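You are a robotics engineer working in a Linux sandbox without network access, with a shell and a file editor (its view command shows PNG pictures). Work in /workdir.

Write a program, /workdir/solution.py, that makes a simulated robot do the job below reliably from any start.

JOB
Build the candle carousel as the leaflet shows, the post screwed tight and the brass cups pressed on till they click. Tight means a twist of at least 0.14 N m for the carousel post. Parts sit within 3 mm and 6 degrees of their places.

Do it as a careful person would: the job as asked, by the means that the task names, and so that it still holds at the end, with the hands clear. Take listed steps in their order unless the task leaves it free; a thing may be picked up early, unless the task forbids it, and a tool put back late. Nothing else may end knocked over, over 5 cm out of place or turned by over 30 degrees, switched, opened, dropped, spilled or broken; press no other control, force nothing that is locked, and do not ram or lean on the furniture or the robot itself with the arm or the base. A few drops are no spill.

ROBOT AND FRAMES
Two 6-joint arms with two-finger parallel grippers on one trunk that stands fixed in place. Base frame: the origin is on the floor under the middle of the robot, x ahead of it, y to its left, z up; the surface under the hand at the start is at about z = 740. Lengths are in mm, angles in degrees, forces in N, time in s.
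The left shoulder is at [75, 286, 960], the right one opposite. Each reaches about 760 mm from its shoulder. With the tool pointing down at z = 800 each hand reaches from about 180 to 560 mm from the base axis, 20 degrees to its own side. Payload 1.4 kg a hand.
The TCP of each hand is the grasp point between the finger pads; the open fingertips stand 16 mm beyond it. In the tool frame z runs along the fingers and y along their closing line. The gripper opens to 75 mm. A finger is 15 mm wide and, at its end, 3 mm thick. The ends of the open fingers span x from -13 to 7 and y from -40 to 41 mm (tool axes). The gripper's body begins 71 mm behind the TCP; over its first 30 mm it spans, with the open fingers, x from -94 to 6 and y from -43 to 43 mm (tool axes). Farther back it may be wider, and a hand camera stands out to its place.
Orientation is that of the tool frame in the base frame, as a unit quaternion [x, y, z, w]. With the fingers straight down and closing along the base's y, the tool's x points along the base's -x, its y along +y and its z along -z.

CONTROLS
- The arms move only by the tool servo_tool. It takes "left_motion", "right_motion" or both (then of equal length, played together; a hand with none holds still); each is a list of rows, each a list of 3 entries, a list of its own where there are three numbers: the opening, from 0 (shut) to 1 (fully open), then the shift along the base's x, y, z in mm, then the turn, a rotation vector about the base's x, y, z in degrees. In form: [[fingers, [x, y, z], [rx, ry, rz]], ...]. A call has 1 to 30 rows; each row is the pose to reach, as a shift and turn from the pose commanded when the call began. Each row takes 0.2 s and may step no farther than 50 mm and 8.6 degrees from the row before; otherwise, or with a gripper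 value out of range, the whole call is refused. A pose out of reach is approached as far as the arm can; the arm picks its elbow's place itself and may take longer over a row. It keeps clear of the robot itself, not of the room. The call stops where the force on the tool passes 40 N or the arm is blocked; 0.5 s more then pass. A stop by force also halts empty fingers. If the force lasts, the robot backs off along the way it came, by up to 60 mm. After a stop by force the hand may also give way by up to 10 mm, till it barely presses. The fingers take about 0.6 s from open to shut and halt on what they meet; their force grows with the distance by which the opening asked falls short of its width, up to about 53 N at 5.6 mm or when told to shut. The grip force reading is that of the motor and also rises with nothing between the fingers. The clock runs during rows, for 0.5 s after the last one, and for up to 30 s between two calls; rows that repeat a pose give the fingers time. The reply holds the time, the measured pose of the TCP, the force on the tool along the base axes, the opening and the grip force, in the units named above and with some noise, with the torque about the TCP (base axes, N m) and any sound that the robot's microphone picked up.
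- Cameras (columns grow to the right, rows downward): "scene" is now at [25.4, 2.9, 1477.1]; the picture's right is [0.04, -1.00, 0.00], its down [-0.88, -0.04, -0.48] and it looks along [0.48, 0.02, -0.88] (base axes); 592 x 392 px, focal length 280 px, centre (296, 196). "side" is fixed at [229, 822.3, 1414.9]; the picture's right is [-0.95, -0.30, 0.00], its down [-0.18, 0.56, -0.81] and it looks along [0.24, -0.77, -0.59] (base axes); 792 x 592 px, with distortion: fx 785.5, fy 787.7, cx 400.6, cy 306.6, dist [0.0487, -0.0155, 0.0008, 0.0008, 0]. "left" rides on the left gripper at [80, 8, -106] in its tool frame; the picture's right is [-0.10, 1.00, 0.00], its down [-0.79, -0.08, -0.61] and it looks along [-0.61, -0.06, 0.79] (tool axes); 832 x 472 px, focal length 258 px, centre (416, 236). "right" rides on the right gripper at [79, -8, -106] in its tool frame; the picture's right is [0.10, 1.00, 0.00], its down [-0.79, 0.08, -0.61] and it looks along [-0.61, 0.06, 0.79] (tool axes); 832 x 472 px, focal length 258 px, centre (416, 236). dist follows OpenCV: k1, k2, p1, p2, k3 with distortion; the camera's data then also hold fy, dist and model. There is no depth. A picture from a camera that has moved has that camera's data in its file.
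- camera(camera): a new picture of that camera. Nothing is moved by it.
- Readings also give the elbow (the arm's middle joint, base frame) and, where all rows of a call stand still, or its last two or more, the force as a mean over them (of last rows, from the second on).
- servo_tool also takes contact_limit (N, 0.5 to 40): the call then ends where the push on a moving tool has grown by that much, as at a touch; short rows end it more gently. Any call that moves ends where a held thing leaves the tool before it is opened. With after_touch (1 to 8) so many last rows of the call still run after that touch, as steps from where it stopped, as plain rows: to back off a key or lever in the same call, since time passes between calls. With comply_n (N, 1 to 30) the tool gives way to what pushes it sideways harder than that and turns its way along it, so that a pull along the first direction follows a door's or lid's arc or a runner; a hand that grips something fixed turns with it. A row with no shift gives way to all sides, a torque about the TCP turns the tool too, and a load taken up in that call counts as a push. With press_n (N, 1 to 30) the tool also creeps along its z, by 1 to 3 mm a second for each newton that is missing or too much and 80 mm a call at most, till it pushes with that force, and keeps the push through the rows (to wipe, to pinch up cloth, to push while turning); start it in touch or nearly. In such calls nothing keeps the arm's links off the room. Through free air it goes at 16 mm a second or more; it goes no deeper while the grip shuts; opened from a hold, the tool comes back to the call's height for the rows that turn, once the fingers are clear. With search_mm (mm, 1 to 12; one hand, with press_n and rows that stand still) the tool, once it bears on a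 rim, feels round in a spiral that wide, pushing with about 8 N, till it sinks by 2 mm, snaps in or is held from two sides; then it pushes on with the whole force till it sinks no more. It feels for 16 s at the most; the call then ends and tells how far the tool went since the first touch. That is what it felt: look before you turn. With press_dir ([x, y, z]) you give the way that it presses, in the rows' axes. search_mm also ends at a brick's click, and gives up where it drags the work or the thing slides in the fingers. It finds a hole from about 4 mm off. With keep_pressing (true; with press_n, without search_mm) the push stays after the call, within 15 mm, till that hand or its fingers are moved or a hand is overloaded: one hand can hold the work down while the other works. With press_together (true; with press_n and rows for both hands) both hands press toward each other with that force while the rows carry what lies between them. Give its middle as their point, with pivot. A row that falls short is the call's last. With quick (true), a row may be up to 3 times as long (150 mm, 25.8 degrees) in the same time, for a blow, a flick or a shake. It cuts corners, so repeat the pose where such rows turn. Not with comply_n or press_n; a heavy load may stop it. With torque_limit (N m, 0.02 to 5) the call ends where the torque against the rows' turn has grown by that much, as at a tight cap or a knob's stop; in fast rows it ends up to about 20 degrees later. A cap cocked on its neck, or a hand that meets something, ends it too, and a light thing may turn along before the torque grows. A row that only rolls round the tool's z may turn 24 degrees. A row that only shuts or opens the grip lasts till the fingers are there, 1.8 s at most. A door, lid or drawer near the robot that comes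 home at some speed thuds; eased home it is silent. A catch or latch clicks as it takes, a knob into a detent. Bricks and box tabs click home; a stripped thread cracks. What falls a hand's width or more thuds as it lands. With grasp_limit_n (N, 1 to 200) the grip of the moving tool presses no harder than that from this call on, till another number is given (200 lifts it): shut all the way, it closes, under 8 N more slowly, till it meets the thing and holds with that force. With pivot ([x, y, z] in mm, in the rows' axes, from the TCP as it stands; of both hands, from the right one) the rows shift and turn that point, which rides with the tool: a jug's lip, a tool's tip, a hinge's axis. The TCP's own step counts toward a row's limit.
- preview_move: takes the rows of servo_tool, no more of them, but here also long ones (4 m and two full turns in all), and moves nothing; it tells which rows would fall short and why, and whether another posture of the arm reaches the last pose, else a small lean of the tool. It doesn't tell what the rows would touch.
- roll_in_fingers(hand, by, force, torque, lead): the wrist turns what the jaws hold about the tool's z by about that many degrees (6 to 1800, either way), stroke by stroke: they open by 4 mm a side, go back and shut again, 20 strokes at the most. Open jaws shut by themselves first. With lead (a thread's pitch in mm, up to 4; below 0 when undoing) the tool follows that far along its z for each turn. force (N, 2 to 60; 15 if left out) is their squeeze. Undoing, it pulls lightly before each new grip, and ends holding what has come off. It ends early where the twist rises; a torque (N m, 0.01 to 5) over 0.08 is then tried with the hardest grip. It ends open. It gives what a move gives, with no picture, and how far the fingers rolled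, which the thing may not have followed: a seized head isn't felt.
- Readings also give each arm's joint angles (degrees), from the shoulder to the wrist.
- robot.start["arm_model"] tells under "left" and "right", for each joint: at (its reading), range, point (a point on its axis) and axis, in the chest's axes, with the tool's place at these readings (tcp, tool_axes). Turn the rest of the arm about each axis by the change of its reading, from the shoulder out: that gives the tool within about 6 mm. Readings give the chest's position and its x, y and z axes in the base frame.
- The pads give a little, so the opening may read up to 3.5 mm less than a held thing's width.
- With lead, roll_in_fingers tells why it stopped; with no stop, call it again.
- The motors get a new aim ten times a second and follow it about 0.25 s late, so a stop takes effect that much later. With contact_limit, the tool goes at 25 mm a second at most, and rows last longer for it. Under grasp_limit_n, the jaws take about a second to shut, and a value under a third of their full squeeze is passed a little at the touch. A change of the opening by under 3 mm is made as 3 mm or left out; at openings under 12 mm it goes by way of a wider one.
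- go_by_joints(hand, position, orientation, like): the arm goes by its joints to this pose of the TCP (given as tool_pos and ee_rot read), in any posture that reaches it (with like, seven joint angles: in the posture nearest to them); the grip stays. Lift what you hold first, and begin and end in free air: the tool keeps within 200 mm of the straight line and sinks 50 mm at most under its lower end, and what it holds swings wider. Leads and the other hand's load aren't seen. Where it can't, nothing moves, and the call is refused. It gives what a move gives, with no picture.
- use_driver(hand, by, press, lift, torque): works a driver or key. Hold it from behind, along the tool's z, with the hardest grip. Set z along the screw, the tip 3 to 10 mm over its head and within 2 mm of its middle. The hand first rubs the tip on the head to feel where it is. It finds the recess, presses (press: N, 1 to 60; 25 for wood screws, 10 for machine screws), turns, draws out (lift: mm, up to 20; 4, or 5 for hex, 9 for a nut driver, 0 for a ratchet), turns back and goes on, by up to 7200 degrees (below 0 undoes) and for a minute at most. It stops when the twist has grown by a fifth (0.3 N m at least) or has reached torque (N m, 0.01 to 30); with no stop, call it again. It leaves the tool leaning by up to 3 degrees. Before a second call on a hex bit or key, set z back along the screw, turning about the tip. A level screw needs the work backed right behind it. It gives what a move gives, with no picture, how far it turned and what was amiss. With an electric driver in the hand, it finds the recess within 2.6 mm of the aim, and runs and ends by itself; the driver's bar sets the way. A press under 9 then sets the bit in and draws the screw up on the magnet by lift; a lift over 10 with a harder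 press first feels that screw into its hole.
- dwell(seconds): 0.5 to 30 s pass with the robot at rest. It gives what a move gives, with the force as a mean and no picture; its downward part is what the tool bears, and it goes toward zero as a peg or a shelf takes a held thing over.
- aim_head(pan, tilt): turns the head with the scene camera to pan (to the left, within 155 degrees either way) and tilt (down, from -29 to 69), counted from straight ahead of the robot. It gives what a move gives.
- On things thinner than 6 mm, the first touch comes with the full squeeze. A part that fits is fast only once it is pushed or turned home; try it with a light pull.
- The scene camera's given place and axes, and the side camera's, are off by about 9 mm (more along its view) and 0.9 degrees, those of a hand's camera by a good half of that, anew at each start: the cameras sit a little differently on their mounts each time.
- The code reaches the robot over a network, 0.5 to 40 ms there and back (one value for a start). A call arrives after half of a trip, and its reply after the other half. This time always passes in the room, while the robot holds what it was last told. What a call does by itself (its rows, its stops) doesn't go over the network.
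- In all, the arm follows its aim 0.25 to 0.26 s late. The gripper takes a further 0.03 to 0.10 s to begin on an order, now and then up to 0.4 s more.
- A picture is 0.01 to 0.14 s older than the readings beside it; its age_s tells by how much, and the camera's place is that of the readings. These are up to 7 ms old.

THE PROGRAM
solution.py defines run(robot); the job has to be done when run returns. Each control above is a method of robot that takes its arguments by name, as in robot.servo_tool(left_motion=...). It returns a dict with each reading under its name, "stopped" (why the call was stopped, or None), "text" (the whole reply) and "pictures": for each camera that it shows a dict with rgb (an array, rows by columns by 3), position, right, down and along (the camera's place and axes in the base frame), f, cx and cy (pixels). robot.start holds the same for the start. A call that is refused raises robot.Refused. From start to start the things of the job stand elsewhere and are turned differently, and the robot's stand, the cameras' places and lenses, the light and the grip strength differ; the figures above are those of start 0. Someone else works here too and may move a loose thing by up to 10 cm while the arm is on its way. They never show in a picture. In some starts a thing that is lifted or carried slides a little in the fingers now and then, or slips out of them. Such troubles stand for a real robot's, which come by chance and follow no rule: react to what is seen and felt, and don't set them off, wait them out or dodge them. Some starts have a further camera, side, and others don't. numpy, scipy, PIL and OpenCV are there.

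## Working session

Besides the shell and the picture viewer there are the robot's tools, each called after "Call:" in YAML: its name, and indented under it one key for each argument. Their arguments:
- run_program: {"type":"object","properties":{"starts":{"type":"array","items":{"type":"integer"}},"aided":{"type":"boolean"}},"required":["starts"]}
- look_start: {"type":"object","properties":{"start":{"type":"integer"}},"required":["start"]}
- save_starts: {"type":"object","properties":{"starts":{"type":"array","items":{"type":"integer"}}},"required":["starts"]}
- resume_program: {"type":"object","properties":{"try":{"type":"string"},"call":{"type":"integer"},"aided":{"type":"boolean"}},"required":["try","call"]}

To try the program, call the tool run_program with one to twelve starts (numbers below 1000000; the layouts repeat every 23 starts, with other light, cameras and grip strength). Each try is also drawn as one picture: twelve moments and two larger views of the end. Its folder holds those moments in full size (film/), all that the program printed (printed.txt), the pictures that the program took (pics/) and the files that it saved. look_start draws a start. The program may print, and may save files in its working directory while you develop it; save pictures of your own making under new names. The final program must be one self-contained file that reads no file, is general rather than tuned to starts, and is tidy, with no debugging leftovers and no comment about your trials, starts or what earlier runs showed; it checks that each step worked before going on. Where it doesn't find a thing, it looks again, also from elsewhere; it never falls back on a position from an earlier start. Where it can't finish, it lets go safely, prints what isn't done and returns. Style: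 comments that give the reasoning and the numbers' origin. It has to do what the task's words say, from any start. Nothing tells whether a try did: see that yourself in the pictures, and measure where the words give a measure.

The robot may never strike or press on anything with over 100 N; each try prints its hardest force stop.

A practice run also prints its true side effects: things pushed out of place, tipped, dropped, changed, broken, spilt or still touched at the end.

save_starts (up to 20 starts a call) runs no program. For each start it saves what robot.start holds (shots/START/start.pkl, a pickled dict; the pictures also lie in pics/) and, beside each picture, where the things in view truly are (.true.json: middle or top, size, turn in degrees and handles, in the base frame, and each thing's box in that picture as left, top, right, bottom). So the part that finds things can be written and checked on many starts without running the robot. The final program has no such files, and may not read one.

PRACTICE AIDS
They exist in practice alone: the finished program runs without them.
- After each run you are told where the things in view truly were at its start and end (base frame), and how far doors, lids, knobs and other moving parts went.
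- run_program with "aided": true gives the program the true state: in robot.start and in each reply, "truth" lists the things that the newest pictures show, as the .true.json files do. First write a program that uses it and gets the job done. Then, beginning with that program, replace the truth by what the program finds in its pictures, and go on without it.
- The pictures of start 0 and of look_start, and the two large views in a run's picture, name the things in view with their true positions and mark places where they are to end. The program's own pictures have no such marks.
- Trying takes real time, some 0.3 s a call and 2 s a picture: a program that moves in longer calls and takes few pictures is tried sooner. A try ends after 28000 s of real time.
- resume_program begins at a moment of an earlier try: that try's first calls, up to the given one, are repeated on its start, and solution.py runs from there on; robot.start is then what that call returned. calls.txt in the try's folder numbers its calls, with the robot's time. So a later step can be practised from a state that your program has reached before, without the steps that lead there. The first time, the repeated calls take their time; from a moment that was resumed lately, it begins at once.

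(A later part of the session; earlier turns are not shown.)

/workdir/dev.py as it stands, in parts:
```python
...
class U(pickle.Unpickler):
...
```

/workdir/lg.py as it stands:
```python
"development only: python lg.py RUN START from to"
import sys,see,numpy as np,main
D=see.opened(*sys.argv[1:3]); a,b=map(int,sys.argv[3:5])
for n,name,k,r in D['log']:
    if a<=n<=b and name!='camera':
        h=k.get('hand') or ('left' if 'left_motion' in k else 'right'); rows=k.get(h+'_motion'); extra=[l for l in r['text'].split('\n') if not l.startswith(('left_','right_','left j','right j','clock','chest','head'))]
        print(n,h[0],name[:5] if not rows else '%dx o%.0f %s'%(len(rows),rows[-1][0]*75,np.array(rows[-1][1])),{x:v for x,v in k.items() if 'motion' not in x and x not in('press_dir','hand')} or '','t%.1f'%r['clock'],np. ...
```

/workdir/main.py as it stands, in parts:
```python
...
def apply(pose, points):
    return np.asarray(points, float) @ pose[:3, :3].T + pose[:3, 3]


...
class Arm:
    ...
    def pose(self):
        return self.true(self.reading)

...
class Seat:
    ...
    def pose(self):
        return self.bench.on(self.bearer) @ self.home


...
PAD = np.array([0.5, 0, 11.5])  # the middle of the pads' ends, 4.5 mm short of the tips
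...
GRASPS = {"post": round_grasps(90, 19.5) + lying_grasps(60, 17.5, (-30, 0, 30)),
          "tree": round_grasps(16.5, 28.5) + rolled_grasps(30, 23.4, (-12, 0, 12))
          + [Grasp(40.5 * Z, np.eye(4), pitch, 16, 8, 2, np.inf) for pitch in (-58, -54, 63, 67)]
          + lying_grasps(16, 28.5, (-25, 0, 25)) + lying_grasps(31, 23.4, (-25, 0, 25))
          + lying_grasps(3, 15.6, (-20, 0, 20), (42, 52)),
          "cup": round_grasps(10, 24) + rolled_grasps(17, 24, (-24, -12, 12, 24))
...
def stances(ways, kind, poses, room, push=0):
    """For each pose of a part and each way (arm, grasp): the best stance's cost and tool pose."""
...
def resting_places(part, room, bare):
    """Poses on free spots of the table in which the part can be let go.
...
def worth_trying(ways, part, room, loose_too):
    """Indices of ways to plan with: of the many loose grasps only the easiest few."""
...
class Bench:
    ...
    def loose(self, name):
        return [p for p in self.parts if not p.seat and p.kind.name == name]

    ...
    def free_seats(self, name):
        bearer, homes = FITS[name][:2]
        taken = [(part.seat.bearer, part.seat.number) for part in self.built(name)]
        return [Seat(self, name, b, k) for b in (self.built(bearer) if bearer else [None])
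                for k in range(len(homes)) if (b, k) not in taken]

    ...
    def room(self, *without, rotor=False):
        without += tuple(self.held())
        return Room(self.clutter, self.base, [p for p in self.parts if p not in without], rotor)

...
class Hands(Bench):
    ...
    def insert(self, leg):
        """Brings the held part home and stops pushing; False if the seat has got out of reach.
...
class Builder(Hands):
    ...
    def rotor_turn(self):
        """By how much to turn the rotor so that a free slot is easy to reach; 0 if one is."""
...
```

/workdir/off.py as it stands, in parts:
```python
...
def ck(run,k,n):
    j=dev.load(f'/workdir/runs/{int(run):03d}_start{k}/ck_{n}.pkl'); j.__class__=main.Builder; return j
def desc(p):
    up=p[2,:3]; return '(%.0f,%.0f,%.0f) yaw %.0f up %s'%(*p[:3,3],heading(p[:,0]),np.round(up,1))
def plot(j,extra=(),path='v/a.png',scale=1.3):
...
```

Call:
run_program:
  starts: [100,101,105]

```text
start 100: the program ran to its end; ended at 1587 s after 981 calls; force stops 0; side effects: none; picture: runs/056_start100/film.png
truly, at the start (base frame, mm): carousel base middle [452.0, -99.0, 757.0], turned -90.0 degrees; red taper candle middle [539.0, -302.0, 785.0], turned -94.0 degrees; wax fir tree middle [600.0, -439.0, 768.0], turned 17.0 degrees; red taper candle middle [536.0, -347.0, 785.0], turned -94.0 degrees; wax fir tree middle [262.0, -216.0, 768.0], turned 49.0 degrees; red taper candle middle [533.0, -392.0, 785.0], turned -94.0 degrees; wax fir tree middle [283.0, -287.0, 768.0], turned 80.0 degrees; red taper candle middle [530.0, -437.0, 785.0], turned -94.0 degrees; wax fir tree middle [319.0, -190.0, 768.0], turned 99.0 degrees; rotor hub middle [393.0, 56.0, 755.0], turned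 83.0 degrees; rotor vane middle [269.0, 66.0, 750.0], turned 162.0 degrees; rotor vane middle [486.0, 210.0, 764.0], turned 86.0 degrees; rotor vane middle [640.0, 138.0, 750.0], turned -112.0 degrees; rotor vane middle [323.0, 199.0, 750.0], turned 172.0 degrees; rotor vane middle [478.0, 93.0, 764.0], turned -94.0 degrees; rotor vane middle [534.0, 89.0, 764.0], turned -94.0 degrees
truly, at the end (base frame, mm): carousel base middle [453.0, -98.0, 757.0], turned -89.0 degrees; red taper candle middle [531.0, -97.0, 811.0], turned -48.0 degrees; wax fir tree middle [490.0, -59.0, 783.0], turned 161.0 degrees; red taper candle middle [451.0, -21.0, 811.0], turned -21.0 degrees; wax fir tree middle [492.0, -136.0, 783.0], turned -107.0 degrees; red taper candle middle [375.0, -100.0, 811.0], turned 38.0 degrees; wax fir tree middle [415.0, -137.0, 783.0], turned 33.0 degrees; red taper candle middle [455.0, -176.0, 811.0], turned -30.0 degrees; wax fir tree middle [414.0, -61.0, 783.0], turned 172.0 degrees; rotor hub middle [453.0, -98.0, 903.0], turned -80.0 degrees; rotor vane middle [464.0, -161.0, 918.0], turned -80.0 degrees; rotor vane middle [502.0, -57.0, 918.0], turned 40.0 degrees; rotor vane middle [404.0, -139.0, 918.0], turned -140.0 degrees; rotor vane middle [393.0, -76.0, 918.0], turned 160.0 degrees; rotor vane middle [442.0, -35.0, 918.0], turned 100.0 degrees; rotor vane middle [513.0, -121.0, 918.0], turned -20.0 degrees
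built [1, 4, 4, 4, 1, 6]

start 101: the program ran to its end; ended at 1863 s after 1051 calls; force stops 0; side effects: none; picture: runs/056_start101/film.png
truly, at the start (base frame, mm): carousel base middle [435.0, -3.0, 757.0], turned -89.0 degrees; red taper candle middle [469.0, -164.0, 785.0], turned -86.0 degrees; wax fir tree middle [311.0, -331.0, 768.0], turned 72.0 degrees; red taper candle middle [472.0, -209.0, 785.0], turned -86.0 degrees; wax fir tree middle [275.0, -111.0, 768.0], turned -59.0 degrees; red taper candle middle [476.0, -254.0, 785.0], turned -86.0 degrees; wax fir tree middle [369.0, -203.0, 768.0], turned -91.0 degrees; red taper candle middle [479.0, -299.0, 785.0], turned -86.0 degrees; wax fir tree middle [573.0, -258.0, 768.0], turned -88.0 degrees; rotor hub middle [434.0, 159.0, 755.0], turned -85.0 degrees; rotor vane middle [442.0, 362.0, 750.0], turned -17.0 degrees; rotor vane middle [278.0, 86.0, 750.0], turned -96.0 degrees; rotor vane middle [606.0, 42.0, 750.0], turned 91.0 degrees; rotor vane middle [267.0, 309.0, 750.0], turned 108.0 degrees; rotor vane middle [299.0, 216.0, 750.0], turned 4.0 degrees; rotor vane middle [641.0, 271.0, 750.0], turned -95.0 degrees
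truly, at the end (base frame, mm): carousel base middle [435.0, -3.0, 757.0], turned -87.0 degrees; red taper candle middle [440.0, -81.0, 811.0], turned -113.0 degrees; wax fir tree middle [400.0, -43.0, 783.0], turned -9.0 degrees; red taper candle middle [357.0, -7.0, 811.0], turned -64.0 degrees; wax fir tree middle [395.0, 33.0, 783.0], turned -19.0 degrees; red taper candle middle [431.0, 75.0, 811.0], turned -143.0 degrees; wax fir tree middle [475.0, -39.0, 783.0], turned 128.0 degrees; red taper candle middle [513.0, 1.0, 811.0], turned -45.0 degrees; wax fir tree middle [472.0, 37.0, 783.0], turned -25.0 degrees; rotor hub middle [435.0, -3.0, 903.0], turned 34.0 degrees; rotor vane middle [493.0, -31.0, 918.0], turned -26.0 degrees; rotor vane middle [378.0, 24.0, 918.0], turned 154.0 degrees; rotor vane middle [431.0, 61.0, 918.0], turned 94.0 degrees; rotor vane middle [488.0, 33.0, 918.0], turned 34.0 degrees; rotor vane middle [382.0, -39.0, 918.0], turned -146.0 degrees; rotor vane middle [440.0, -67.0, 918.0], turned -86.0 degrees
built [1, 4, 4, 4, 1, 6]

start 105: the program ran to its end; ended at 2492 s after 1275 calls; force stops 0; side effects: none; picture: runs/056_start105/film.png
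truly, at the start (base frame, mm): carousel base middle [450.0, -105.0, 757.0], turned -90.0 degrees; red taper candle middle [560.0, -305.0, 785.0], turned -90.0 degrees; wax fir tree middle [290.0, -139.0, 768.0], turned 147.0 degrees; red taper candle middle [560.0, -350.0, 785.0], turned -90.0 degrees; wax fir tree middle [652.0, -401.0, 768.0], turned -53.0 degrees; red taper candle middle [560.0, -395.0, 785.0], turned -90.0 degrees; wax fir tree middle [507.0, -335.0, 768.0], turned -90.0 degrees; red taper candle middle [561.0, -440.0, 785.0], turned -90.0 degrees; wax fir tree middle [405.0, -423.0, 768.0], turned 137.0 degrees; rotor hub middle [278.0, -64.0, 755.0], turned -70.0 degrees; rotor vane middle [455.0, 204.0, 764.0], turned 90.0 degrees; rotor vane middle [511.0, 204.0, 764.0], turned 90.0 degrees; rotor vane middle [567.0, 204.0, 764.0], turned 90.0 degrees; rotor vane middle [556.0, 42.0, 750.0], turned 147.0 degrees; rotor vane middle [355.0, 44.0, 750.0], turned -170.0 degrees; rotor vane middle [635.0, 241.0, 750.0], turned 69.0 degrees
truly, at the end (base frame, mm): carousel base middle [450.0, -105.0, 757.0], turned -89.0 degrees; red taper candle middle [528.0, -104.0, 811.0], turned 0.0 degrees; wax fir tree middle [412.0, -144.0, 783.0], turned 32.0 degrees; red taper candle middle [372.0, -106.0, 811.0], turned 3.0 degrees; wax fir tree middle [488.0, -66.0, 783.0], turned 7.0 degrees; red taper candle middle [449.0, -27.0, 811.0], turned 2.0 degrees; wax fir tree middle [489.0, -143.0, 783.0], turned 43.0 degrees; red taper candle middle [451.0, -183.0, 811.0], turned -9.0 degrees; wax fir tree middle [412.0, -67.0, 783.0], turned -115.0 degrees; rotor hub middle [450.0, -105.0, 903.0], turned -26.0 degrees; rotor vane middle [446.0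, -41.0, 918.0], turned 94.0 degrees; rotor vane middle [503.0, -69.0, 918.0], turned 34.0 degrees; rotor vane middle [393.0, -77.0, 918.0], turned 154.0 degrees; rotor vane middle [304.0, 37.0, 751.0], turned 58.0 degrees; rotor vane middle [397.0, -141.0, 918.0], turned -146.0 degrees; rotor vane middle [508.0, -133.0, 918.0], turned -26.0 degrees
Trouble: a vane slipped out of the right hand
Trouble: no hand can bring a vane to its seat
Trouble: no hand can bring a vane to its seat
Trouble: no hand can bring a vane to its seat
Trouble: no hand can bring a vane to its seat
Trouble: no hand can bring a vane to its seat
Trouble: no hand can bring a vane to its seat
Trouble: no hand can bring a vane to its seat
Trouble: no hand can bring a vane to its seat
Trouble: no hand can bring a vane to its seat
built [1, 4, 4, 4, 1, 5]
```

```bash
cd /workdir; for k in 100 101 105; do echo == $k; grep -n "vane\|PUSH\|stock" runs/056_start$k/trace.txt | cut -c1-330; done; grep cup runs/056_start105/trace.txt | cut -c1-300
```

```text
== 100
1:50 stock [452.9 -99.4] po1 tr4 cu4 ca4 hu1 va6 []
19:564 vane l 348 >14.6 11s w11.2
20:583 vane r 2 >6.6 18s w9.0
21:601 vane r 4 =4.0 5s w9.0 -3.4,2.5,45.7' -0.2,4.0,22.7' -1.2,3.2,19.4' [ -1.5,-1.3,9.5 -0.9,-0.4,8.9' -0.7,-0.5,4.1 -0.7,-0.2,4.4' ] -0.7,-0.2,4.4 0.0,-0.0,-0.5 0.0,-0.0,-0.5 P1 0 0.0,-0.0,-0.5 chk [ 1.  -0.2  1. ] 0.86
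22:626 vane r 14 >7.9 14s w11.2
23:645 vane r 4 =4.3 1s w9.0 3.0,-5.0,46.8' -0.6,-2.4,15.6' [ -1.9,-0.7,12.4 -1.2,-1.3,12.6' -0.9,-0.1,12.5 -0.5,-0.3,12.2' -0.6,-0.5,11.7 -0.4,-0.5,11.8' -0.2,-1.0,11.5 -0.2,-0.5,11.6' -1.5,0.2,9.8 -0.3,-0.7,9.1' -1.1,-0.0,4.6 -0.3,-0.6,4.9' ] -0.3,-0.6,4.9 -0.6,-0.2,0.6 -0.6,-0.2,0.6 P1 3 -0.6,-0.2,0.6 TEST proud 5.0 chk [ 0.6
25:688 vane l 20 >10.1 7s w11.2
26:704 vane r 16 >7.5 9s w11.2
27:724 vane r 4 =4.1 1s w9.2 -2.0,-3.5,45.9' 2.8,3.7,22.3' -2.0,1.2,14.6' [ -1.6,1.1,12.3 -1.4,1.6,12.5' -1.8,0.2,13.3 -2.0,1.1,13.1' -0.7,0.9,15.8 -0.9,1.5,15.6' -1.2,0.9,11.4 -0.4,0.7,10.8' -0.7,-0.5,8.1 -0.6,0.3,7.7' -0.7,0.7,2.4 -0.5,0.3,2.4' ] -0.5,0.3,2.4 -0.8,0.5,0.3 -0.8,0.5,0.3 P1 0 -0.8,0.5,0.3 chk [1.  0.5 0.5] 0.97
29:766 vane l 3 >6.5 10s lift [-3.1  0.6 31.7] w9.8 w9.0
30:786 vane r 4 =4.0 1s w9.5 -0.7,3.7,42.9'
31:808 vane r 4 =4.0 1s w9.2 -0.5,3.8,42.0' 0.1,0.5,24.5' [ -0.5,-0.7,9.7 -0.3,0.2,10.6' -1.2,-0.0,7.2 -0.3,0.4,7.0' ] -0.3,0.4,7.0 -0.5,0.7,2.2 0.2,1.0,0.7 0.2,1.0,0.7 P2 1 0.2,1.0,0.7 TEST proud 4.6 chk [ 1.5 -0.7  0.7] 0.99
33:843 vane l 8 >6.0 11s lift [-2.2  1.  32.8] w9.8 w9.2
34:864 vane r 3 =3.5 0s w9.0 -8.1,2.2,34.0' -0.2,-0.8,20.5' [ -1.4,-0.1,9.5 -0.1,-0.3,10.0' -0.3,-0.3,5.1 0.3,-0.2,5.4' ] 0.3,-0.2,5.4 0.1,-0.9,1.0 0.1,-0.9,1.0 P1 -2 0.1,-0.9,1.0 chk [1.1 0.3 0.3] 0.93
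36:896 vane l 4 >7.0 14s lift [-4.3  1.6 28.5] w9.2 w9.2
37:920 vane r 4 =4.3 0s w9.2 -2.1,0.1,41.2' -2.2,-0.2,22.2' [ 0.5,0.3,14.1 0.5,0.6,14.3' -1.6,-0.0,10.2 -0.9,0.0,9.9' -1.9,-0.4,5.8 -0.9,0.1,4.5' ] -0.9,0.1,4.5 -0.7,-0.0,-0.6 -0.7,-0.0,-0.6 P1 0 -0.7,-0.0,-0.6 TEST proud 7.0 chk [0.5 0.6 0.9] 0.86
38:980 stock [454.3 -99. ] po0 tr0 cu0 ca0 hu0 va0 []
== 101
1:50 stock [434.1  -4.5] po1 tr4 cu4 ca4 hu1 va6 []
20:583 vane r 106 >13.7 15s w14.3
21:605 vane r 4 =4.1 5s REPLAN w21.5
22:607 vane r 15 >7.0 15s w11.0
23:623 vane l 4 =4.6 18s w9.2 2.4,5.0,43.7' 0.1,1.7,18.5' [ 1.2,0.9,12.4 0.7,1.1,12.9' -0.2,0.7,13.4 0.5,1.8,13.5' -0.4,1.5,12.9 -0.4,2.2,12.9' -0.2,2.0,13.6 -0.1,2.1,13.7' 0.6,1.4,15.5 0.4,1.6,15.7' -0.3,0.9,11.2 -0.4,1.3,12.2' -0.2,1.0,8.0 -1.0,1.1,7.1' ] -1.0,1.1,7.1 -0.9,1.2,2.6 -0.0,-0.0,0.8 -0.0,-0.0,0.8 P2 1 -0.0,-0.0,0.8
24:657 vane l 13 >10.0 9s w11.3
25:672 vane r 16 >6.9 10s w11.0
26:689 vane r 4 =4.0 1s w9.1 2.7,-1.3,42.4' -1.4,1.0,20.6' [ -0.5,-2.0,13.4 -1.1,-0.7,13.1' -2.4,-0.9,12.9 -0.8,-1.9,12.6' -0.8,-1.3,12.3 -0.1,-1.4,12.0' -1.6,-2.1,10.3 -0.5,-2.0,9.7' -1.0,-1.9,6.8 -0.3,-1.9,6.8' ] -0.3,-1.9,6.8 -1.0,-1.5,1.1 -1.0,-1.5,1.1 P1 0 -1.0,-1.5,1.1 TEST proud 9.2 chk [ 0.9 -0.6 -0.2] 0.96
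27:719 vane r 21 >12.1 11s w11.2
28:736 vane r 15 >9.4 12s w11.2
29:752 vane l 4 =6.3 10s w9.1 -7.5,0.1,39.5' 0.2,0.7,15.0' [ -0.5,0.4,10.8 -0.2,0.8,12.0' -0.3,0.4,10.3 -0.3,0.5,10.1' -0.8,-0.0,8.5 -0.5,0.3,9.0' -0.3,1.0,3.8 -0.0,0.1,3.7' ] -0.0,0.1,3.7 0.7,-0.6,-0.4 0.7,-0.6,-0.4 P1 2 0.7,-0.6,-0.4 chk [ 1.4 -0.6  1.3] 0.90
31:789 vane l 22 >10.1 11s w11.0
32:808 vane r 15 >7.1 12s w11.2
33:828 vane l 4 =4.6 13s w9.0 -0.1,1.1,39.7' -0.8,0.7,21.8' [ 0.5,-1.3,13.3 0.5,0.3,14.2' 1.0,1.8,11.7 -0.2,1.7,12.6' -0.0,0.5,10.8 0.2,2.0,11.6' -0.6,2.7,8.5 -0.4,2.3,7.5' ] -0.4,2.3,7.5 -0.2,1.8,1.2 -0.2,1.8,1.2 P1 0 -0.2,1.8,1.2 TEST proud 6.0 chk [ 1.7  0.9 -0.9] 0.97
35:866 vane l 12 >12.7 9s w11.5
36:884 vane r 15 >6.9 10s w11.0
37:902 vane l 4 =4.2 1s w9.2 -1.0,-0.4,42.4' 0.9,0.4,23.3' [ 0.3,1.0,10.9 -0.6,2.3,12.4' -0.0,0.7,12.5 0.3,2.2,13.6' -0.2,2.8,12.9 -0.5,2.8,12.8' 1.8,0.6,14.6 1.5,1.3,14.3' 0.0,2.6,10.1 -0.3,2.8,10.7' -0.5,0.7,9.7 -0.2,2.7,9.6' 0.1,2.8,3.5 -0.6,2.7,3.8' ] -0.6,2.7,3.8 -0.1,1.7,1.6 -0.1,1.7,1.6 P1 3 -0.1,1.7,1.6 chk [1.2 0.5 0.3]
39:945 vane l 258 >13.8 9s w11.4
40:962 vane r 15 >7.7 10s w11.3
41:979 vane l 4 =4.6 12s w9.0 -5.0,1.4,41.9' 0.6,-0.9,16.6' [ 0.6,0.3,11.3 0.3,0.6,12.1' 1.0,0.3,10.8 0.5,1.2,11.3' 0.6,1.3,9.3 0.3,1.4,8.9' 0.4,0.8,5.6 0.4,1.4,5.9' ] 0.4,1.4,5.9 0.8,0.6,0.7 0.8,0.6,0.7 P1 1 0.8,0.6,0.7 TEST proud 6.0 chk [ 6.3  2.6 -0.6] 0.68 LOOSE
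42:1009 PUSH [-0.1 -0.1  6.3  5.4 -0.4 -0. ]
43:1050 stock [434.1  -4.4] po0 tr0 cu0 ca0 hu0 va0 []
== 105
1:50 stock [ 449.7 -101.9] po1 tr4 cu4 ca4 hu1 va6 []
20:543 vane l 20 >6.3 11s w11.1
21:559 vane r 3 =2.7 4s REPLAN w20.4
22:563 vane r 21 >6.8 17s w11.1
23:579 vane r 2 =3.1 3s w9.2 -1.5,-2.3,44.1' 1.6,1.0,23.9' [ 0.2,-1.2,8.2 0.6,-0.4,8.6' -0.3,-2.1,2.6 0.4,-0.8,2.8' ] 0.4,-0.8,2.8 0.2,-0.8,2.3 0.3,-1.2,1.8 0.3,-1.2,1.8 P2 2 0.3,-1.2,1.8 chk [ 0.8 -0.4 -0.9] 0.99
24:605 vane l 8 >4.8 13s lift [-1.3  1.  32.3] w9.7 w9.0
25:625 vane r 3 =2.3 1s w9.2 -1.9,2.5,44.4' -0.5,0.7,18.4' [ -0.7,-1.0,10.5 -0.5,-0.2,10.8' -0.7,-0.8,7.7 -0.6,-0.2,7.8' -0.4,-0.3,3.1 -0.4,-0.2,3.4' ] -0.4,-0.2,3.4 -0.2,0.0,-0.0 -0.2,0.0,-0.0 P1 2 -0.2,0.0,-0.0 TEST proud 5.3 chk [ 2.4 -0.9  0.5] 0.97
26:654 vane l 8 >5.9 7s lift [-0.7  0.7 32. ] w9.2 w9.2
27:676 vane r 3 =3.4 1s w9.0 -2.9,-2.0,39.5' 0.1,2.4,41.6' 0.2,-1.5,17.7' [ -0.3,0.1,10.2 -0.5,1.0,11.6' -0.5,1.6,7.6 -0.5,1.1,7.1' ] -0.5,1.1,7.1 0.2,1.3,3.0 0.6,0.8,0.9 0.6,0.8,0.9 P2 1 0.6,0.8,0.9 chk [ 0.8  1.  -0. ] 0.96
28:704 vane l 10 >7.3 5s lift [-1.2 -0.3 34.3] w9.2 w9.2
29:725 vane r 3 =4.0 1s w9.2 -0.1,1.2,38.5' -1.4,-1.1,17.3' [ -0.1,-1.4,11.3 0.7,-1.2,11.3' -0.4,-2.4,8.1 0.2,-1.5,7.5' -0.3,-1.6,2.8 0.1,-1.4,3.2' ] 0.1,-1.4,3.2 -0.4,-2.4,1.1 -0.4,-2.4,1.1 P1 1 -0.4,-2.4,1.1 TEST proud 6.4 chk [ 0.8 -0.7  0.5] 0.88
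31:761 vane l 23 >8.4 7s w11.1
32:778 vane r 15 >5.2 9s w11.1 TROUBLE a vane slipped out of the right hand
33:821 stock [ 450.5 -102.3] po0 tr0 cu0 ca0 hu0 va2 []
34:821 vane l 107 >10.1 19s w14.7
35:839 vane r 3 =2.6 0s w9.2 -1.2,1.8,40.2' -1.6,2.5,43.5' -0.5,-0.1,20.7' [ -0.5,-0.3,11.3 -0.2,-0.4,12.2' 0.2,0.3,11.7 0.1,-0.0,12.2' -0.6,0.3,11.2 -0.6,-0.1,11.4' -1.3,-0.1,9.9 -0.7,0.3,9.7' 0.1,0.2,7.0 -0.4,0.3,7.8' 0.2,0.2,5.8 -0.3,0.5,6.1' ] -0.3,0.5,6.1 0.6,0.0,0.2 0.6,0.0,0.2 P1 0 0.6,0.0,0.2 chk [ 0.6 -0.   0.5] 0.98
36:875 vane r 25 >4.1 29s w11.3
37:891 TROUBLE no hand can bring a vane to its seat
38:922 stock [ 450.5 -102.2] po0 tr0 cu0 ca0 hu0 va1 []
39:922 vane r 25 >4.2 25s w11.3
40:942 TROUBLE no hand can bring a vane to its seat
41:973 stock [ 450.9 -101.5] po0 tr0 cu0 ca0 hu0 va1 []
42:973 vane r 26 >3.6 23s w10.5
43:989 TROUBLE no hand can bring a vane to its seat
44:1020 stock [ 450.3 -102.7] po0 tr0 cu0 ca0 hu0 va1 []
45:1020 vane r 26 >3.4 22s w11.5
46:1036 TROUBLE no hand can bring a vane to its seat
47:1067 stock [ 450.3 -102. ] po0 tr0 cu0 ca0 hu0 va1 []
48:1067 vane r 26 >3.5 25s w10.5
49:1083 TROUBLE no hand can bring a vane to its seat
50:1114 stock [ 450.8 -101.6] po0 tr0 cu0 ca0 hu0 va1 []
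51:1114 vane r 26 >3.6 19s w11.3
52:1132 TROUBLE no hand can bring a vane to its seat
53:1163 stock [ 450.8 -102. ] po0 tr0 cu0 ca0 hu0 va1 []
54:1163 vane r 26 >3.5 28s w10.7
55:1179 TROUBLE no hand can bring a vane to its seat
56:1210 stock [ 450.4 -101.6] po0 tr0 cu0 ca0 hu0 va1 []
57:1210 vane r 26 >3.7 24s w11.3
58:1227 TROUBLE no hand can bring a vane to its seat
59:1258 stock [ 450.8 -101.9] po0 tr0 cu0 ca0 hu0 va1 []
60:1258 vane r 26 >3.5 27s w10.5
61:1274 TROUBLE no hand can bring a vane to its seat
275 cup r 4 =2.2 3s w23.7 0.9,-0.7,44.8' 0.5,-1.0,11.8' [ -0.7,-0.8,6.4 -1.7,-1.2,4.5 -1.2,-1.3,3.7 -0.3,-1.2,3.9' -1.1,-0.4,2.5 -0.4,-1.0,2.3' ] P5 21 -2.3,-1.7,-5.0 chk [ 1.  -0.2  1. ] 0.92
302 cup r 4 =2.2 2s w23.1 0.3,0.3,44.9' -1.7,0.6,13.6' [ -0.2,0.9,6.2 -1.9,0.1,5.6 -1.5,-1.0,3.8 -1.4,-0.5,4.2' -1.1,0.0,2.7 -1.2,-0.7,3.0' ] P4 18 -3.6,-0.6,-2.1 chk [ 1.4 -0.2  0.8] 0.90
328 cup r 4 =2.3 1s w23.5 1.5,2.4,45.0' 0.4,1.3,44.2' -0.1,0.2,16.1' [ -0.4,-1.7,2.8 -0.1,-1.9,3.1' ] P4 16 -3.3,-1.7,-1.4 chk [ 1.6 -1.3  0.3] 0.88
356 cup r 22 >9.4 3s w23.5
372 cup r 5 =2.3 1s w23.3 1.3,-0.7,44.3' 0.4,-0.8,44.2' 0.5,0.9,15.6' [ -0.8,-0.7,3.6 -0.7,-1.9,1.1 -0.6,-1.0,1.9' ] P6 23 -6.9,-4.3,-8.6 chk [ 0.1 -0.6  0.5] 0.93
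```

View /workdir/runs/056_start105/film.png

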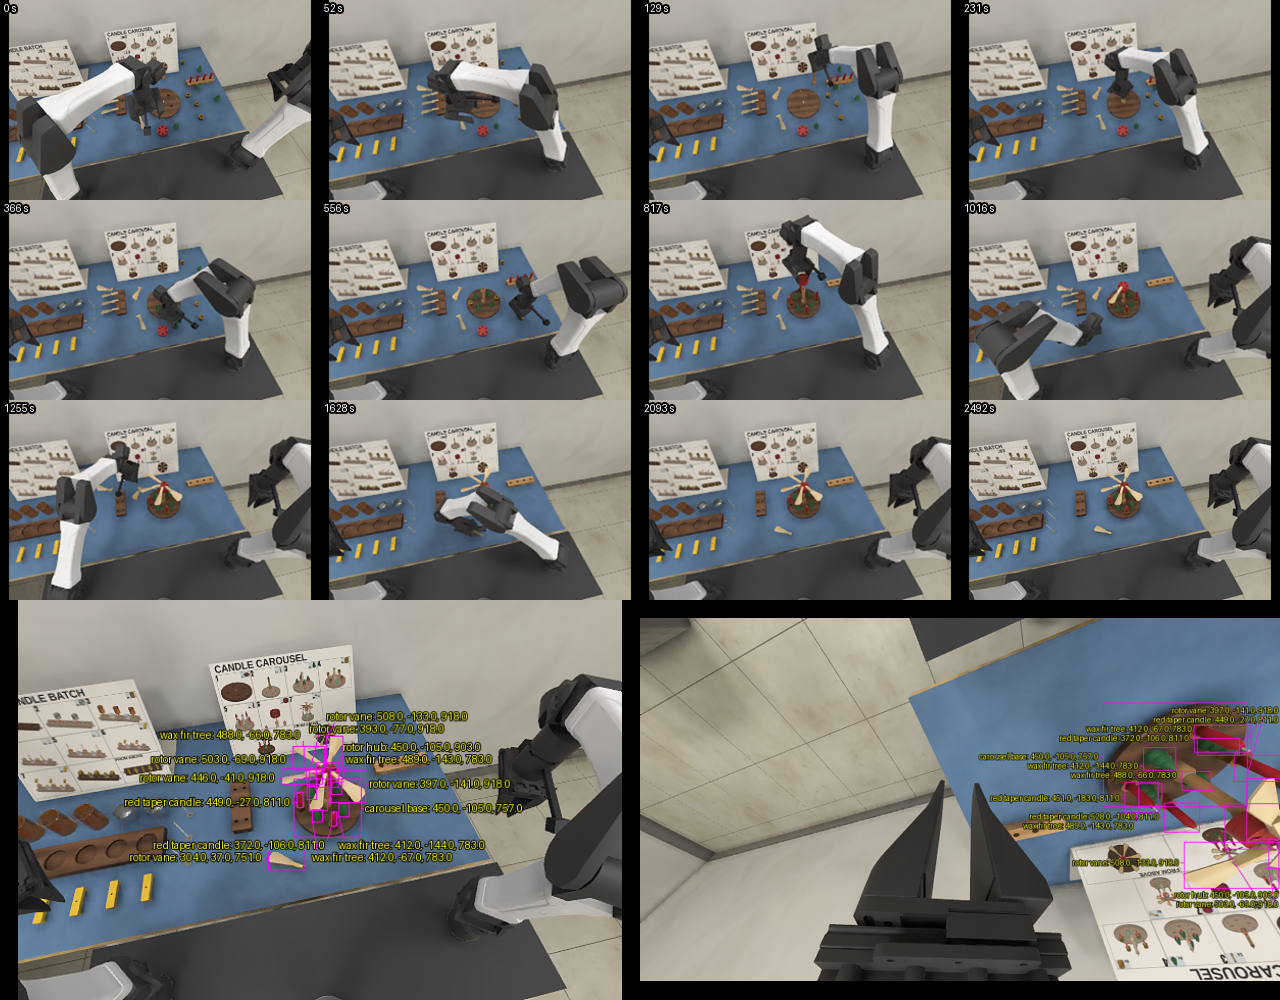

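```bash
cd /workdir; export OMP_NUM_THREADS=1 OPENBLAS_NUM_THREADS=1; cat see.py; cat > q9.py <<'EOF'
from off import *
for n in (761,778,821,839,875,891,922,942,973,989,1020,1036):
    j=ck(56,105,n)
    print(n,[desc(v.pose)+' %s f%d'%(np.round(v.pose[2,:3],2),v.failures.sum()) for v in j.loose('vane')])
EOF
python q9.py; python lg.py 56 105 778 795 160
```

```text
"development only: python see.py RUN START n1 n2 .. -> v/a.png with overlays; no numbers lists the shots"
import sys,glob,pickle,os,cv2,numpy as np,main,vw
np.set_printoptions(precision=1,suppress=True,linewidth=190)
def opened(run,k):
    d=f'/workdir/runs/{int(run):03d}_start{k}'; D=pickle.load(open(d+'/dev.pkl','rb')); F=sorted(glob.glob(d+'/pics/*.png'),key=lambda f:int(os.path.basename(f).split('_')[0]))
    for s,f in zip(D['shots'][::-1],F[::-1]): s['file']=f
    D['by']={s['n']:s for s in D['shots']}; return D
def shot(s):
    S=main.Shot(dict(rgb=np.ascontiguousarray(cv2.imread(s['file'])[...,::-1]),f=s['f'],cx=s['centre'][0]+.5,cy=s['centre'][1]+.5),s['eye']); S.tool=s['tool']; S.width=s['width']; S.hidden=S.mask(main.gripper(S.width),S.tool,2); return S
def draw(S,fits,half=(110,90),z=2,at=None):
    c=np.int32(S.project(main.apply(S.tool,[0,0,12]) if at is None else at)); x0=int(np.clip(c[0]-half[0],0,832-2*half[0])); y0=int(np.clip(c[1]-half[1],0,472-2*half[1]))
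    im=cv2.resize(np.ascontiguousarray(S.raw[y0:y0+2*half[1],x0:x0+2*half[0],::-1]),None,fx=z,fy=z,interpolation=cv2.INTER_CUBIC); im=np.uint8(255*(im/255)**.75)
    for shape,pose in fits:
        e=main.find_edges(S,shape,pose,2); uv=S.project(main.apply(pose,e[0]))
        for p,q,w in zip(uv,e[2],e[3]): cv2.circle(im,tuple(np.int32((p-[x0,y0]+.5)*z)),0,(0,255,0) if w>.2 and main.norm(p-q)<1.1 else (255,0,255),-1)
    return im
if __name__=='__main__':
    o=dict(a.split('=') for a in sys.argv[1:] if '=' in a); A=[a for a in sys.argv[1:] if '=' not in a]; ims=[]; lab=[]
    if len(A)==2:
        for s in opened(*A)['shots']:
            if s['tag']!='pictures': print(s['n'],s['arm'][0],s['tag'],*['%s %.2f/%d %s'%(f['shape'],f['share'],f['count'],main.gap(f['pose'],f['prior'])) for f in s['fits']])
        sys.exit()
    k=A[1]
    for a in A[2:]:
        if ':' in a: k,a=a.split(':')
        s=opened(A[0],k)['by'][int(a)]; last={f['shape']:f for f in s['fits']}; h=int(o.get('h',90))
        ims.append(draw(shot(s),[] if 'raw' in o else [(getattr(main,n),f['pose']) for n,f in last.items() if n!='?'],(min(int(h*1.2),416),min(h,236)),float(o.get('z',2)))); lab.append(f'{k}:{a}')
    vw.montage(ims,int(o.get('c',3)),'v/a.png',lab)
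761 ['(593,24,745) yaw 147 up [ 0.1 -1.   0.1] [ 0.1 -1.   0.1] f0', '(620,203,747) yaw 68 up [ 0.1 -1.   0.2] [ 0.1 -1.   0.2] f0']
778 ['(258,37,745) yaw 85 up [ 0.1 -1.   0.2] [ 0.1 -1.   0.2] f0', '(620,203,747) yaw 68 up [ 0.1 -1.   0.2] [ 0.1 -1.   0.2] f0']
821 ['(366,-260,754) yaw -66 up [-0.   0.2 -1. ] [-0.   0.2 -1. ] f0', '(620,203,747) yaw 67 up [ 0.1 -1.   0.2] [ 0.1 -1.   0.2] f0']
839 ['(366,-260,754) yaw -66 up [-0.   0.2 -1. ] [-0.   0.2 -1. ] f0', '(346,116,752) yaw 97 up [-0.2 -0.5  0.8] [-0.2 -0.5  0.8] f0']
875 ['(366,-260,754) yaw -66 up [-0.   0.2 -1. ] [-0.   0.2 -1. ] f0']
891 ['(256,-59,753) yaw 60 up [ 0.   0.2 -1. ] [ 0.   0.2 -1. ] f0']
922 ['(256,-57,752) yaw 56 up [-0.   0.2 -1. ] [-0.   0.2 -1. ] f0']
942 ['(314,-339,753) yaw 0 up [ 0.   0.2 -1. ] [ 0.   0.2 -1. ] f0']
973 ['(314,-338,751) yaw -5 up [ 0.   0.2 -1. ] [ 0.   0.2 -1. ] f0']
989 ['(277,1,753) yaw 60 up [ 0.   0.2 -1. ] [ 0.   0.2 -1. ] f0']
1020 ['(278,3,754) yaw 57 up [-0.   0.2 -1. ] [-0.   0.2 -1. ] f0']
1036 ['(396,-339,753) yaw 0 up [ 0.   0.2 -1. ] [ 0.   0.2 -1. ] f0']
778 l 6x o22 [ 7.4 -0.8 39.2]  t1276.9 [264.9  62.7 792.1] F [-1.5  0.3  0. ] Mz 0.01 w 22.1 
779 l 24x o22 [-37.  368.6 187.4]  t1291.2 [229.8 430.  981.3] F [0.5 0.6 1.4] Mz -0.04 w 22.1 
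780 r 23x o22 [  35.9  489.3 -137.7]  t1296.5 [265.3  61.3 845.7] F [0.3 0.1 0. ] Mz -0.02 w 23.1 
782 r 2x o22 [ -3.4  -0.2 -16. ]  t1297.5 [262.2  61.6 829.1] F [0.2 0.3 0.7] Mz 0.04 w 23.1 
783 r 5x o22 [ -8.5  -0.2 -47.5] {'contact_limit': 20} t1300.0 [254.7  61.3 781. ] F [-0.5 -0.8  0.2] Mz 0.03 w 23.1 
785 r 2x o22 [-2.3  0.7  0. ]  t1301.0 [252.3  61.7 780.3] F [ 0.  -0.6 -0.1] Mz 0.0 w 23.1 
786 r 5x o22 [ -2.1   2.2 -12.7] {'contact_limit': 20} t1302.5 [249.   64.1 768. ] F [-0.1 -1.5  1. ] Mz 0.02 w 23.1 
787 r 2x o0 [0. 0. 0.] {'grasp_limit_n': 30} t1303.9 [249.5  64.2 767.2] F [-0.9  1.   1.3] Mz -0.02 w 11.1 
788 r 3x o0 [ 0.3 -0.3 30. ]  t1305.0 [247.4  61.2 794.3] F [-0.2  0.1 -0.4] Mz 0.02 w 11.1 
789 r 30x o0 [  83.3 -492.3   86.5]  t1310.8 [ 347.8 -401.6  986. ] F [-0.9  1.3 -0.2] Mz 0.0 w 0.0 heard: thud | stopped in row 26 (right hand): the held thing left the tool; the commanded pose is now the measured one
790 r 1x o0 [ 0.  0. -0.]  t1311.6 [ 347.4 -402.3  986.1] F [ 0.7 -0.5  0. ] Mz -0.02 w 0.0 
791 r 2x o12 [0. 0. 0.] {'grasp_limit_n': 200} t1312.5 [ 347.6 -402.2  985.8] F [0.1 0.3 0.6] Mz 0.0 w 12.0 
792 r 3x o12 [ -5.4 -10.7   9. ]  t1313.6 [ 342.9 -411.4  995.3] F [-0.9  0.6 -1. ] Mz -0.05 w 12.0 
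793 r 11x o12 [-92.5  21.9 -10.2]  t1316.4 [ 250.5 -390.6  985. ] F [ 0.4 -0.5  1.1] Mz 0.04 w 12.0 
795 r 11x o12 [  7.3 214.2   7.4]  t1319.2 [ 256.8 -177.9  992.3] F [-0.7 -0.6 -0.6] Mz 0.04 w 12.0 
```

```bash
cd /workdir; export OMP_NUM_THREADS=1 OPENBLAS_NUM_THREADS=1; cat > q9.py <<'EOF'
from off import *
j=ck(56,105,922)
v=j.loose('vane')[0]; seats=j.free_seats('vane'); print([desc(s.pose) for s in seats], j.rotor_turn())
ways=j.ways('vane'); room=j.room(v); later=j.room(v,rotor=True)
c=stances(ways,v.kind,[seats[0].pose],room,5)[0][0]+[g.awkward for _,g in ways]
G=len(GRASPS['vane']); print('seat',[(k//G,k%G,round(c[k],1)) for k in np.flatnonzero(np.isfinite(c))])
c=stances(ways,v.kind,[v.pose],room)[0][0]
print('take',[(k//G,k%G,round(c[k],1)) for k in np.flatnonzero(np.isfinite(c))])
tried=worth_trying(ways,v,room,True); print([(k//G,k%G) for k in tried if ways[k][1].loose])
P,risk,settles=resting_places(v,later,j.bare); ups=np.round(P[:,2,:3],2); U,idx=np.unique(ups,axis=0,return_inverse=True); idx=idx.ravel()
W=[ways[k] for k in tried]; C=stances(W,v.kind,P,later)[0]
for u in range(len(U)):
    m=C[idx==u].min(0); print(U[u],(idx==u).sum(),[(tried[k]//G,tried[k]%G,round(m[k],1)) for k in np.flatnonzero(np.isfinite(m))])
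plot(j)
EOF
python q9.py; python - <<'EOF'
import sys; sys.path.insert(0,'/workdir')
from main import *
print(len(GRASPS['vane']))
for k,g in enumerate(GRASPS['vane']):
    if k>=len(GRASPS['vane'])-19: print(k,np.round(apply(g.pose,PAD),1),np.round(g.pose[:3,2],2),np.round(g.pose[:3,1],2),g.cost)
EOF
```

```text
['(452,-122,916) yaw -86 up [0. 0. 1.]'] 0
seat [(np.int64(1), np.int64(0), np.float64(10.3)), (np.int64(1), np.int64(1), np.float64(3.6)), (np.int64(1), np.int64(2), np.float64(1.0)), (np.int64(1), np.int64(8), np.float64(10.3)), (np.int64(1), np.int64(9), np.float64(9.2)), (np.int64(1), np.int64(10), np.float64(10.8)), (np.int64(1), np.int64(11), np.float64(15.3))]
take [(np.int64(0), np.int64(25), np.float64(1.4)), (np.int64(0), np.int64(34), np.float64(4.5)), (np.int64(0), np.int64(35), np.float64(7.8)), (np.int64(0), np.int64(616), np.float64(4.6)), (np.int64(0), np.int64(637), np.float64(10.1)), (np.int64(0), np.int64(644), np.float64(4.6)), (np.int64(0), np.int64(645), np.float64(5.1)), (np.int64(0), np.int64(650), np.float64(5.1)), (np.int64(0), np.int64(651), np.float64(3.7)), (np.int64(0), np.int64(678), np.float64(3.4)), (np.int64(0), np.int64(682), np.float64(5.1)), (np.int64(0), np.int64(696), np.float64(9.8)), (np.int64(0), np.int64(702), np.float64(11.1)), (np.int64(0), np.int64(707), np.float64(2.9)), (np.int64(0), np.int64(708), np.float64(10.9)), (np.int64(0), np.int64(712), np.float64(3.2)), (np.int64(0), np.int64(713), np.float64(2.6)), (np.int64(0), np.int64(714), np.float64(9.9)), (np.int64(0), np.int64(720), np.float64(8.2)), (np.int64(0), np.int64(722), np.float64(3.6)), (np.int64(0), np.int64(723), np.float64(3.6)), (np.int64(1), np.int64(25), np.float64(1.2)), (np.int64(1), np.int64(616), np.float64(4.3)), (np.int64(1), np.int64(622),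 np.float64(4.0)), (np.int64(1), np.int64(628), np.float64(9.7)), (np.int64(1), np.int64(629), np.float64(11.0)), (np.int64(1), np.int64(670), np.float64(2.8)), (np.int64(1), np.int64(671), np.float64(3.3)), (np.int64(1), np.int64(676), np.float64(2.3)), (np.int64(1), np.int64(677), np.float64(2.0)), (np.int64(1), np.int64(678), np.float64(2.3)), (np.int64(1), np.int64(681), np.float64(9.7)), (np.int64(1), np.int64(682), np.float64(2.8)), (np.int64(1), np.int64(683), np.float64(2.5)), (np.int64(1), np.int64(684), np.float64(2.6)), (np.int64(1), np.int64(685), np.float64(2.8)), (np.int64(1), np.int64(686), np.float64(3.0)), (np.int64(1), np.int64(687), np.float64(3.1)), (np.int64(1), np.int64(688), np.float64(3.3)), (np.int64(1), np.int64(689), np.float64(3.1)), (np.int64(1), np.int64(690), np.float64(3.1)), (np.int64(1), np.int64(691), np.float64(9.0)), (np.int64(1), np.int64(741), np.float64(4.1))]
[(np.int64(1), np.int64(677)), (np.int64(1), np.int64(676)), (np.int64(1), np.int64(678)), (np.int64(1), np.int64(683)), (np.int64(1), np.int64(684)), (np.int64(0), np.int64(713)), (np.int64(1), np.int64(670)), (np.int64(1), np.int64(685)), (np.int64(1), np.int64(682)), (np.int64(0), np.int64(707)), (np.int64(1), np.int64(686)), (np.int64(1), np.int64(689)), (np.int64(1), np.int64(687)), (np.int64(1), np.int64(690)), (np.int64(0), np.int64(712)), (np.int64(1), np.int64(671)), (np.int64(1), np.int64(688)), (np.int64(0), np.int64(678)), (np.int64(0), np.int64(722)), (np.int64(0), np.int64(723)), (np.int64(0), np.int64(651)), (np.int64(1), np.int64(622)), (np.int64(1), np.int64(741)), (np.int64(1), np.int64(616)), (np.int64(0), np.int64(616)), (np.int64(0), np.int64(644)), (np.int64(0), np.int64(682)), (np.int64(0), np.int64(645)), (np.int64(0), np.int64(650)), (np.int64(0), np.int64(720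)), (np.int64(1), np.int64(691)), (np.int64(1), np.int64(681)), (np.int64(1), np.int64(628)), (np.int64(0), np.int64(696)), (np.int64(0), np.int64(714)), (np.int64(0), np.int64(637)), (np.int64(0), np.int64(708)), (np.int64(1), np.int64(629)), (np.int64(0), np.int64(702))]
[-0.2 -0.5  0.8] 412 [(0, 1, np.float64(8.8)), (0, 2, np.float64(0.1)), (0, 3, np.float64(0.1)), (0, 4, np.float64(0.2)), (0, 5, np.float64(0.3)), (0, 6, np.float64(0.5)), (0, 7, np.float64(0.3)), (0, 8, np.float64(0.1)), (0, 9, np.float64(0.1)), (0, 10, np.float64(0.2)), (0, 11, np.float64(2.5)), (0, 15, np.float64(6.1)), (0, 16, np.float64(0.6)), (0, 17, np.float64(1.4)), (0, 19, np.float64(0.7)), (0, 20, np.float64(0.5)), (0, 21, np.float64(0.8)), (0, 22, np.float64(1.6)), (1, 1, np.float64(8.9)), (1, 2, np.float64(0.1)), (1, 3, np.float64(0.1)), (1, 4, np.float64(0.2)), (1, 5, np.float64(0.3)), (1, 6, np.float64(0.5)), (1, 7, np.float64(0.3)), (1, 8, np.float64(0.1)), (1, 9, np.float64(0.1)), (1, 10, np.float64(0.2)), (1, 11, np.float64(2.5)), (1, 15, np.float64(0.4)), (1, 16, np.float64(0.5)), (1, 17, np.float64(0.7)), (1, 19, np.float64(0.9)), (1, 20, np.float64(0.8)), (1, 21, np.float64(0.8)), (1, 22, np.float64(1.6))]
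[-0.1 -0.6  0.8] 411 [(0, 2, np.float64(0.1)), (0, 3, np.float64(0.1)), (0, 4, np.float64(0.2)), (0, 5, np.float64(0.3)), (0, 6, np.float64(4.0)), (0, 7, np.float64(0.4)), (0, 8, np.float64(0.2)), (0, 9, np.float64(0.1)), (0, 10, np.float64(0.2)), (0, 11, np.float64(1.8)), (0, 14, np.float64(1.3)), (0, 15, np.float64(0.6)), (0, 16, np.float64(0.7)), (0, 17, np.float64(0.9)), (0, 19, np.float64(0.6)), (0, 20, np.float64(0.4)), (0, 21, np.float64(0.5)), (0, 22, np.float64(0.7)), (1, 2, np.float64(0.2)), (1, 3, np.float64(0.1)), (1, 4, np.float64(0.2)), (1, 5, np.float64(0.3)), (1, 6, np.float64(4.0)), (1, 7, np.float64(0.3)), (1, 8, np.float64(0.1)), (1, 9, np.float64(0.1)), (1, 10, np.float64(0.2)), (1, 11, np.float64(1.8)), (1, 14, np.float64(0.8)), (1, 15, np.float64(0.3)), (1, 16, np.float64(0.5)), (1, 17, np.float64(0.7)), (1, 19, np.float64(0.8)), (1, 20, np.float64(0.6)), (1, 21, np.float64(0.5)), (1, 22, np.float64(0.7))]
[ 0.   0.2 -1. ] 416 [(0, 24, np.float64(7.9)), (0, 25, np.float64(1.0)), (0, 26, np.float64(0.7)), (0, 27, np.float64(0.8)), (0, 28, np.float64(1.0)), (0, 29, np.float64(1.2)), (0, 30, np.float64(7.9)), (0, 31, np.float64(1.0)), (0, 32, np.float64(0.7)), (0, 33, np.float64(0.8)), (0, 34, np.float64(1.0)), (0, 35, np.float64(1.2)), (1, 24, np.float64(7.9)), (1, 25, np.float64(1.0)), (1, 26, np.float64(0.7)), (1, 27, np.float64(0.8)), (1, 28, np.float64(1.0)), (1, 29, np.float64(1.2)), (1, 30, np.float64(7.9)), (1, 31, np.float64(1.0)), (1, 32, np.float64(0.7)), (1, 33, np.float64(0.8)), (1, 34, np.float64(1.0)), (1, 35, np.float64(1.2)), (np.int64(1), np.int64(677), np.float64(1.9)), (np.int64(1), np.int64(676), np.float64(2.1)), (np.int64(1), np.int64(678), np.float64(1.9)), (np.int64(1), np.int64(683), np.float64(2.4)), (np.int64(1), np.int64(684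), np.float64(2.4)), (np.int64(0), np.int64(713), np.float64(2.4)), (np.int64(1), np.int64(670), np.float64(2.6)), (np.int64(1), np.int64(685), np.float64(2.6)), (np.int64(1), np.int64(682), np.float64(2.6)), (np.int64(0), np.int64(707), np.float64(1.9)), (np.int64(1), np.int64(686), np.float64(2.8)), (np.int64(1), np.int64(689), np.float64(2.9)), (np.int64(1), np.int64(687), np.float64(2.8)), (np.int64(1), np.int64(690), np.float64(2.9)), (np.int64(0), np.int64(712), np.float64(2.7)), (np.int64(1), np.int64(671), np.float64(2.4)), (np.int64(1), np.int64(688), np.float64(3.1)), (np.int64(0), np.int64(678), np.float64(1.9)), (np.int64(0), np.int64(722), np.float64(3.3)), (np.int64(0), np.int64(723), np.float64(3.3)), (np.int64(0), np.int64(651), np.float64(3.2)), (np.int64(1), np.int64(622), np.float64(3.7)), (np.int64(1), np.int64(741), np.float64(3.7)), (np.int64(1), np.int64(616), np.float64(2.8)), (np.int64(0), np.int64(616), np.float64(2.8)), (np.int64(0), np.int64(644), np.float64(3.9)), (np.int64(0), np.int64(682), np.float64(2.6)), (np.int64(0), np.int64(645), np.float64(4.1)), (np.int64(0), np.int64(650), np.float64(3.1)), (np.int64(0), np.int64(720), np.float64(2.9)), (np.int64(1), np.int64(691), np.float64(3.1)), (np.int64(1), np.int64(681), np.float64(2.3)), (np.int64(1), np.int64(628), np.float64(8.4)), (np.int64(0), np.int64(696), np.float64(2.9)), (np.int64(0), np.int64(714), np.float64(2.4)), (np.int64(0), np.int64(637), np.float64(4.2)), (np.int64(0), np.int64(708), np.float64(1.9)), (np.int64(1), np.int64(629), np.float64(4.0)), (np.int64(0), np.int64(702), np.float64(2.4))]
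[ 0.1 -1.   0.2] 416 [(0, 12, np.float64(0.6)), (0, 13, np.float64(0.4)), (0, 14, np.float64(0.2)), (0, 15, np.float64(0.2)), (0, 16, np.float64(0.4)), (0, 17, np.float64(0.6)), (0, 19, np.float64(0.4)), (0, 20, np.float64(0.1)), (0, 21, np.float64(0.1)), (0, 22, np.float64(0.3)), (0, 23, np.float64(0.5)), (1, 12, np.float64(0.6)), (1, 13, np.float64(0.4)), (1, 14, np.float64(0.2)), (1, 15, np.float64(0.2)), (1, 16, np.float64(0.4)), (1, 17, np.float64(0.6)), (1, 19, np.float64(0.4)), (1, 20, np.float64(0.1)), (1, 21, np.float64(0.1)), (1, 22, np.float64(0.3)), (1, 23, np.float64(0.5))]
[ 0.1 -0.9 -0.3] 415 [(0, 12, np.float64(0.6)), (0, 13, np.float64(0.4)), (0, 14, np.float64(0.2)), (0, 15, np.float64(0.3)), (0, 16, np.float64(0.5)), (0, 17, np.float64(1.4)), (0, 19, np.float64(0.5)), (0, 20, np.float64(0.2)), (0, 21, np.float64(0.2)), (0, 22, np.float64(0.4)), (0, 23, np.float64(0.6)), (1, 12, np.float64(0.6)), (1, 13, np.float64(0.4)), (1, 14, np.float64(0.2)), (1, 15, np.float64(0.3)), (1, 16, np.float64(0.5)), (1, 17, np.float64(1.4)), (1, 19, np.float64(0.5)), (1, 20, np.float64(0.2)), (1, 21, np.float64(0.2)), (1, 22, np.float64(0.4)), (1, 23, np.float64(0.6))]
802
783 [24.  0.  4.] [-0.59 -0.07  0.81] [0.53 0.72 0.45] 7.279999999999999
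784 [ 0.  -5.  -8.8] [0.   0.99 0.1 ] [-1.  0.  0.] 4.550000000000001
785 [ 0.  -5.  -8.8] [0.   0.96 0.29] [-1.  0.  0.] 4.77
786 [ 0.  -5.  -8.8] [0.   0.92 0.39] [-1.  0.  0.] 4.890000000000001
787 [ 0.  -5.  -8.8] [0.   0.87 0.48] [-1.  0.  0.] 5.01
788 [  0.  -5. -12.] [ 0.    0.91 -0.41] [1. 0. 0.] 4.550000000000001
789 [  0.  -5. -12.] [ 0.    0.82 -0.57] [1. 0. 0.] 4.77
790 [  0.  -5. -12.] [ 0.    0.75 -0.66] [1. 0. 0.] 4.890000000000001
791 [  0.  -5. -12.] [ 0.    0.68 -0.73] [1. 0. 0.] 5.01
792 [ 0.   0.  -8.8] [0.  0.6 0.8] [-1. -0.  0.] 6.050000000000001
793 [ 0.   0.  -8.8] [0.  0.6 0.8] [ 1. -0.  0.] 6.050000000000001
794 [ 0.   0.  -8.8] [0.   0.52 0.86] [-1. -0.  0.] 5.75
795 [ 0.   0.  -8.8] [0.   0.52 0.86] [ 1. -0.  0.] 5.75
796 [ 0.   0.  -8.8] [0.   0.42 0.91] [-1. -0.  0.] 5.45
797 [ 0.   0.  -8.8] [0.   0.42 0.91] [ 1. -0.  0.] 5.45
798 [ 0.   0.  -8.8] [0.   0.33 0.95] [-1. -0.  0.] 5.15
799 [ 0.   0.  -8.8] [0.   0.33 0.95] [ 1. -0.  0.] 5.15
800 [ 0.   0.  -8.8] [ 0.   -0.17  0.98] [-1. -0. -0.] 4.7
801 [ 0.   0.  -8.8] [ 0.   -0.17  0.98] [ 1. -0. -0.] 4.7
```

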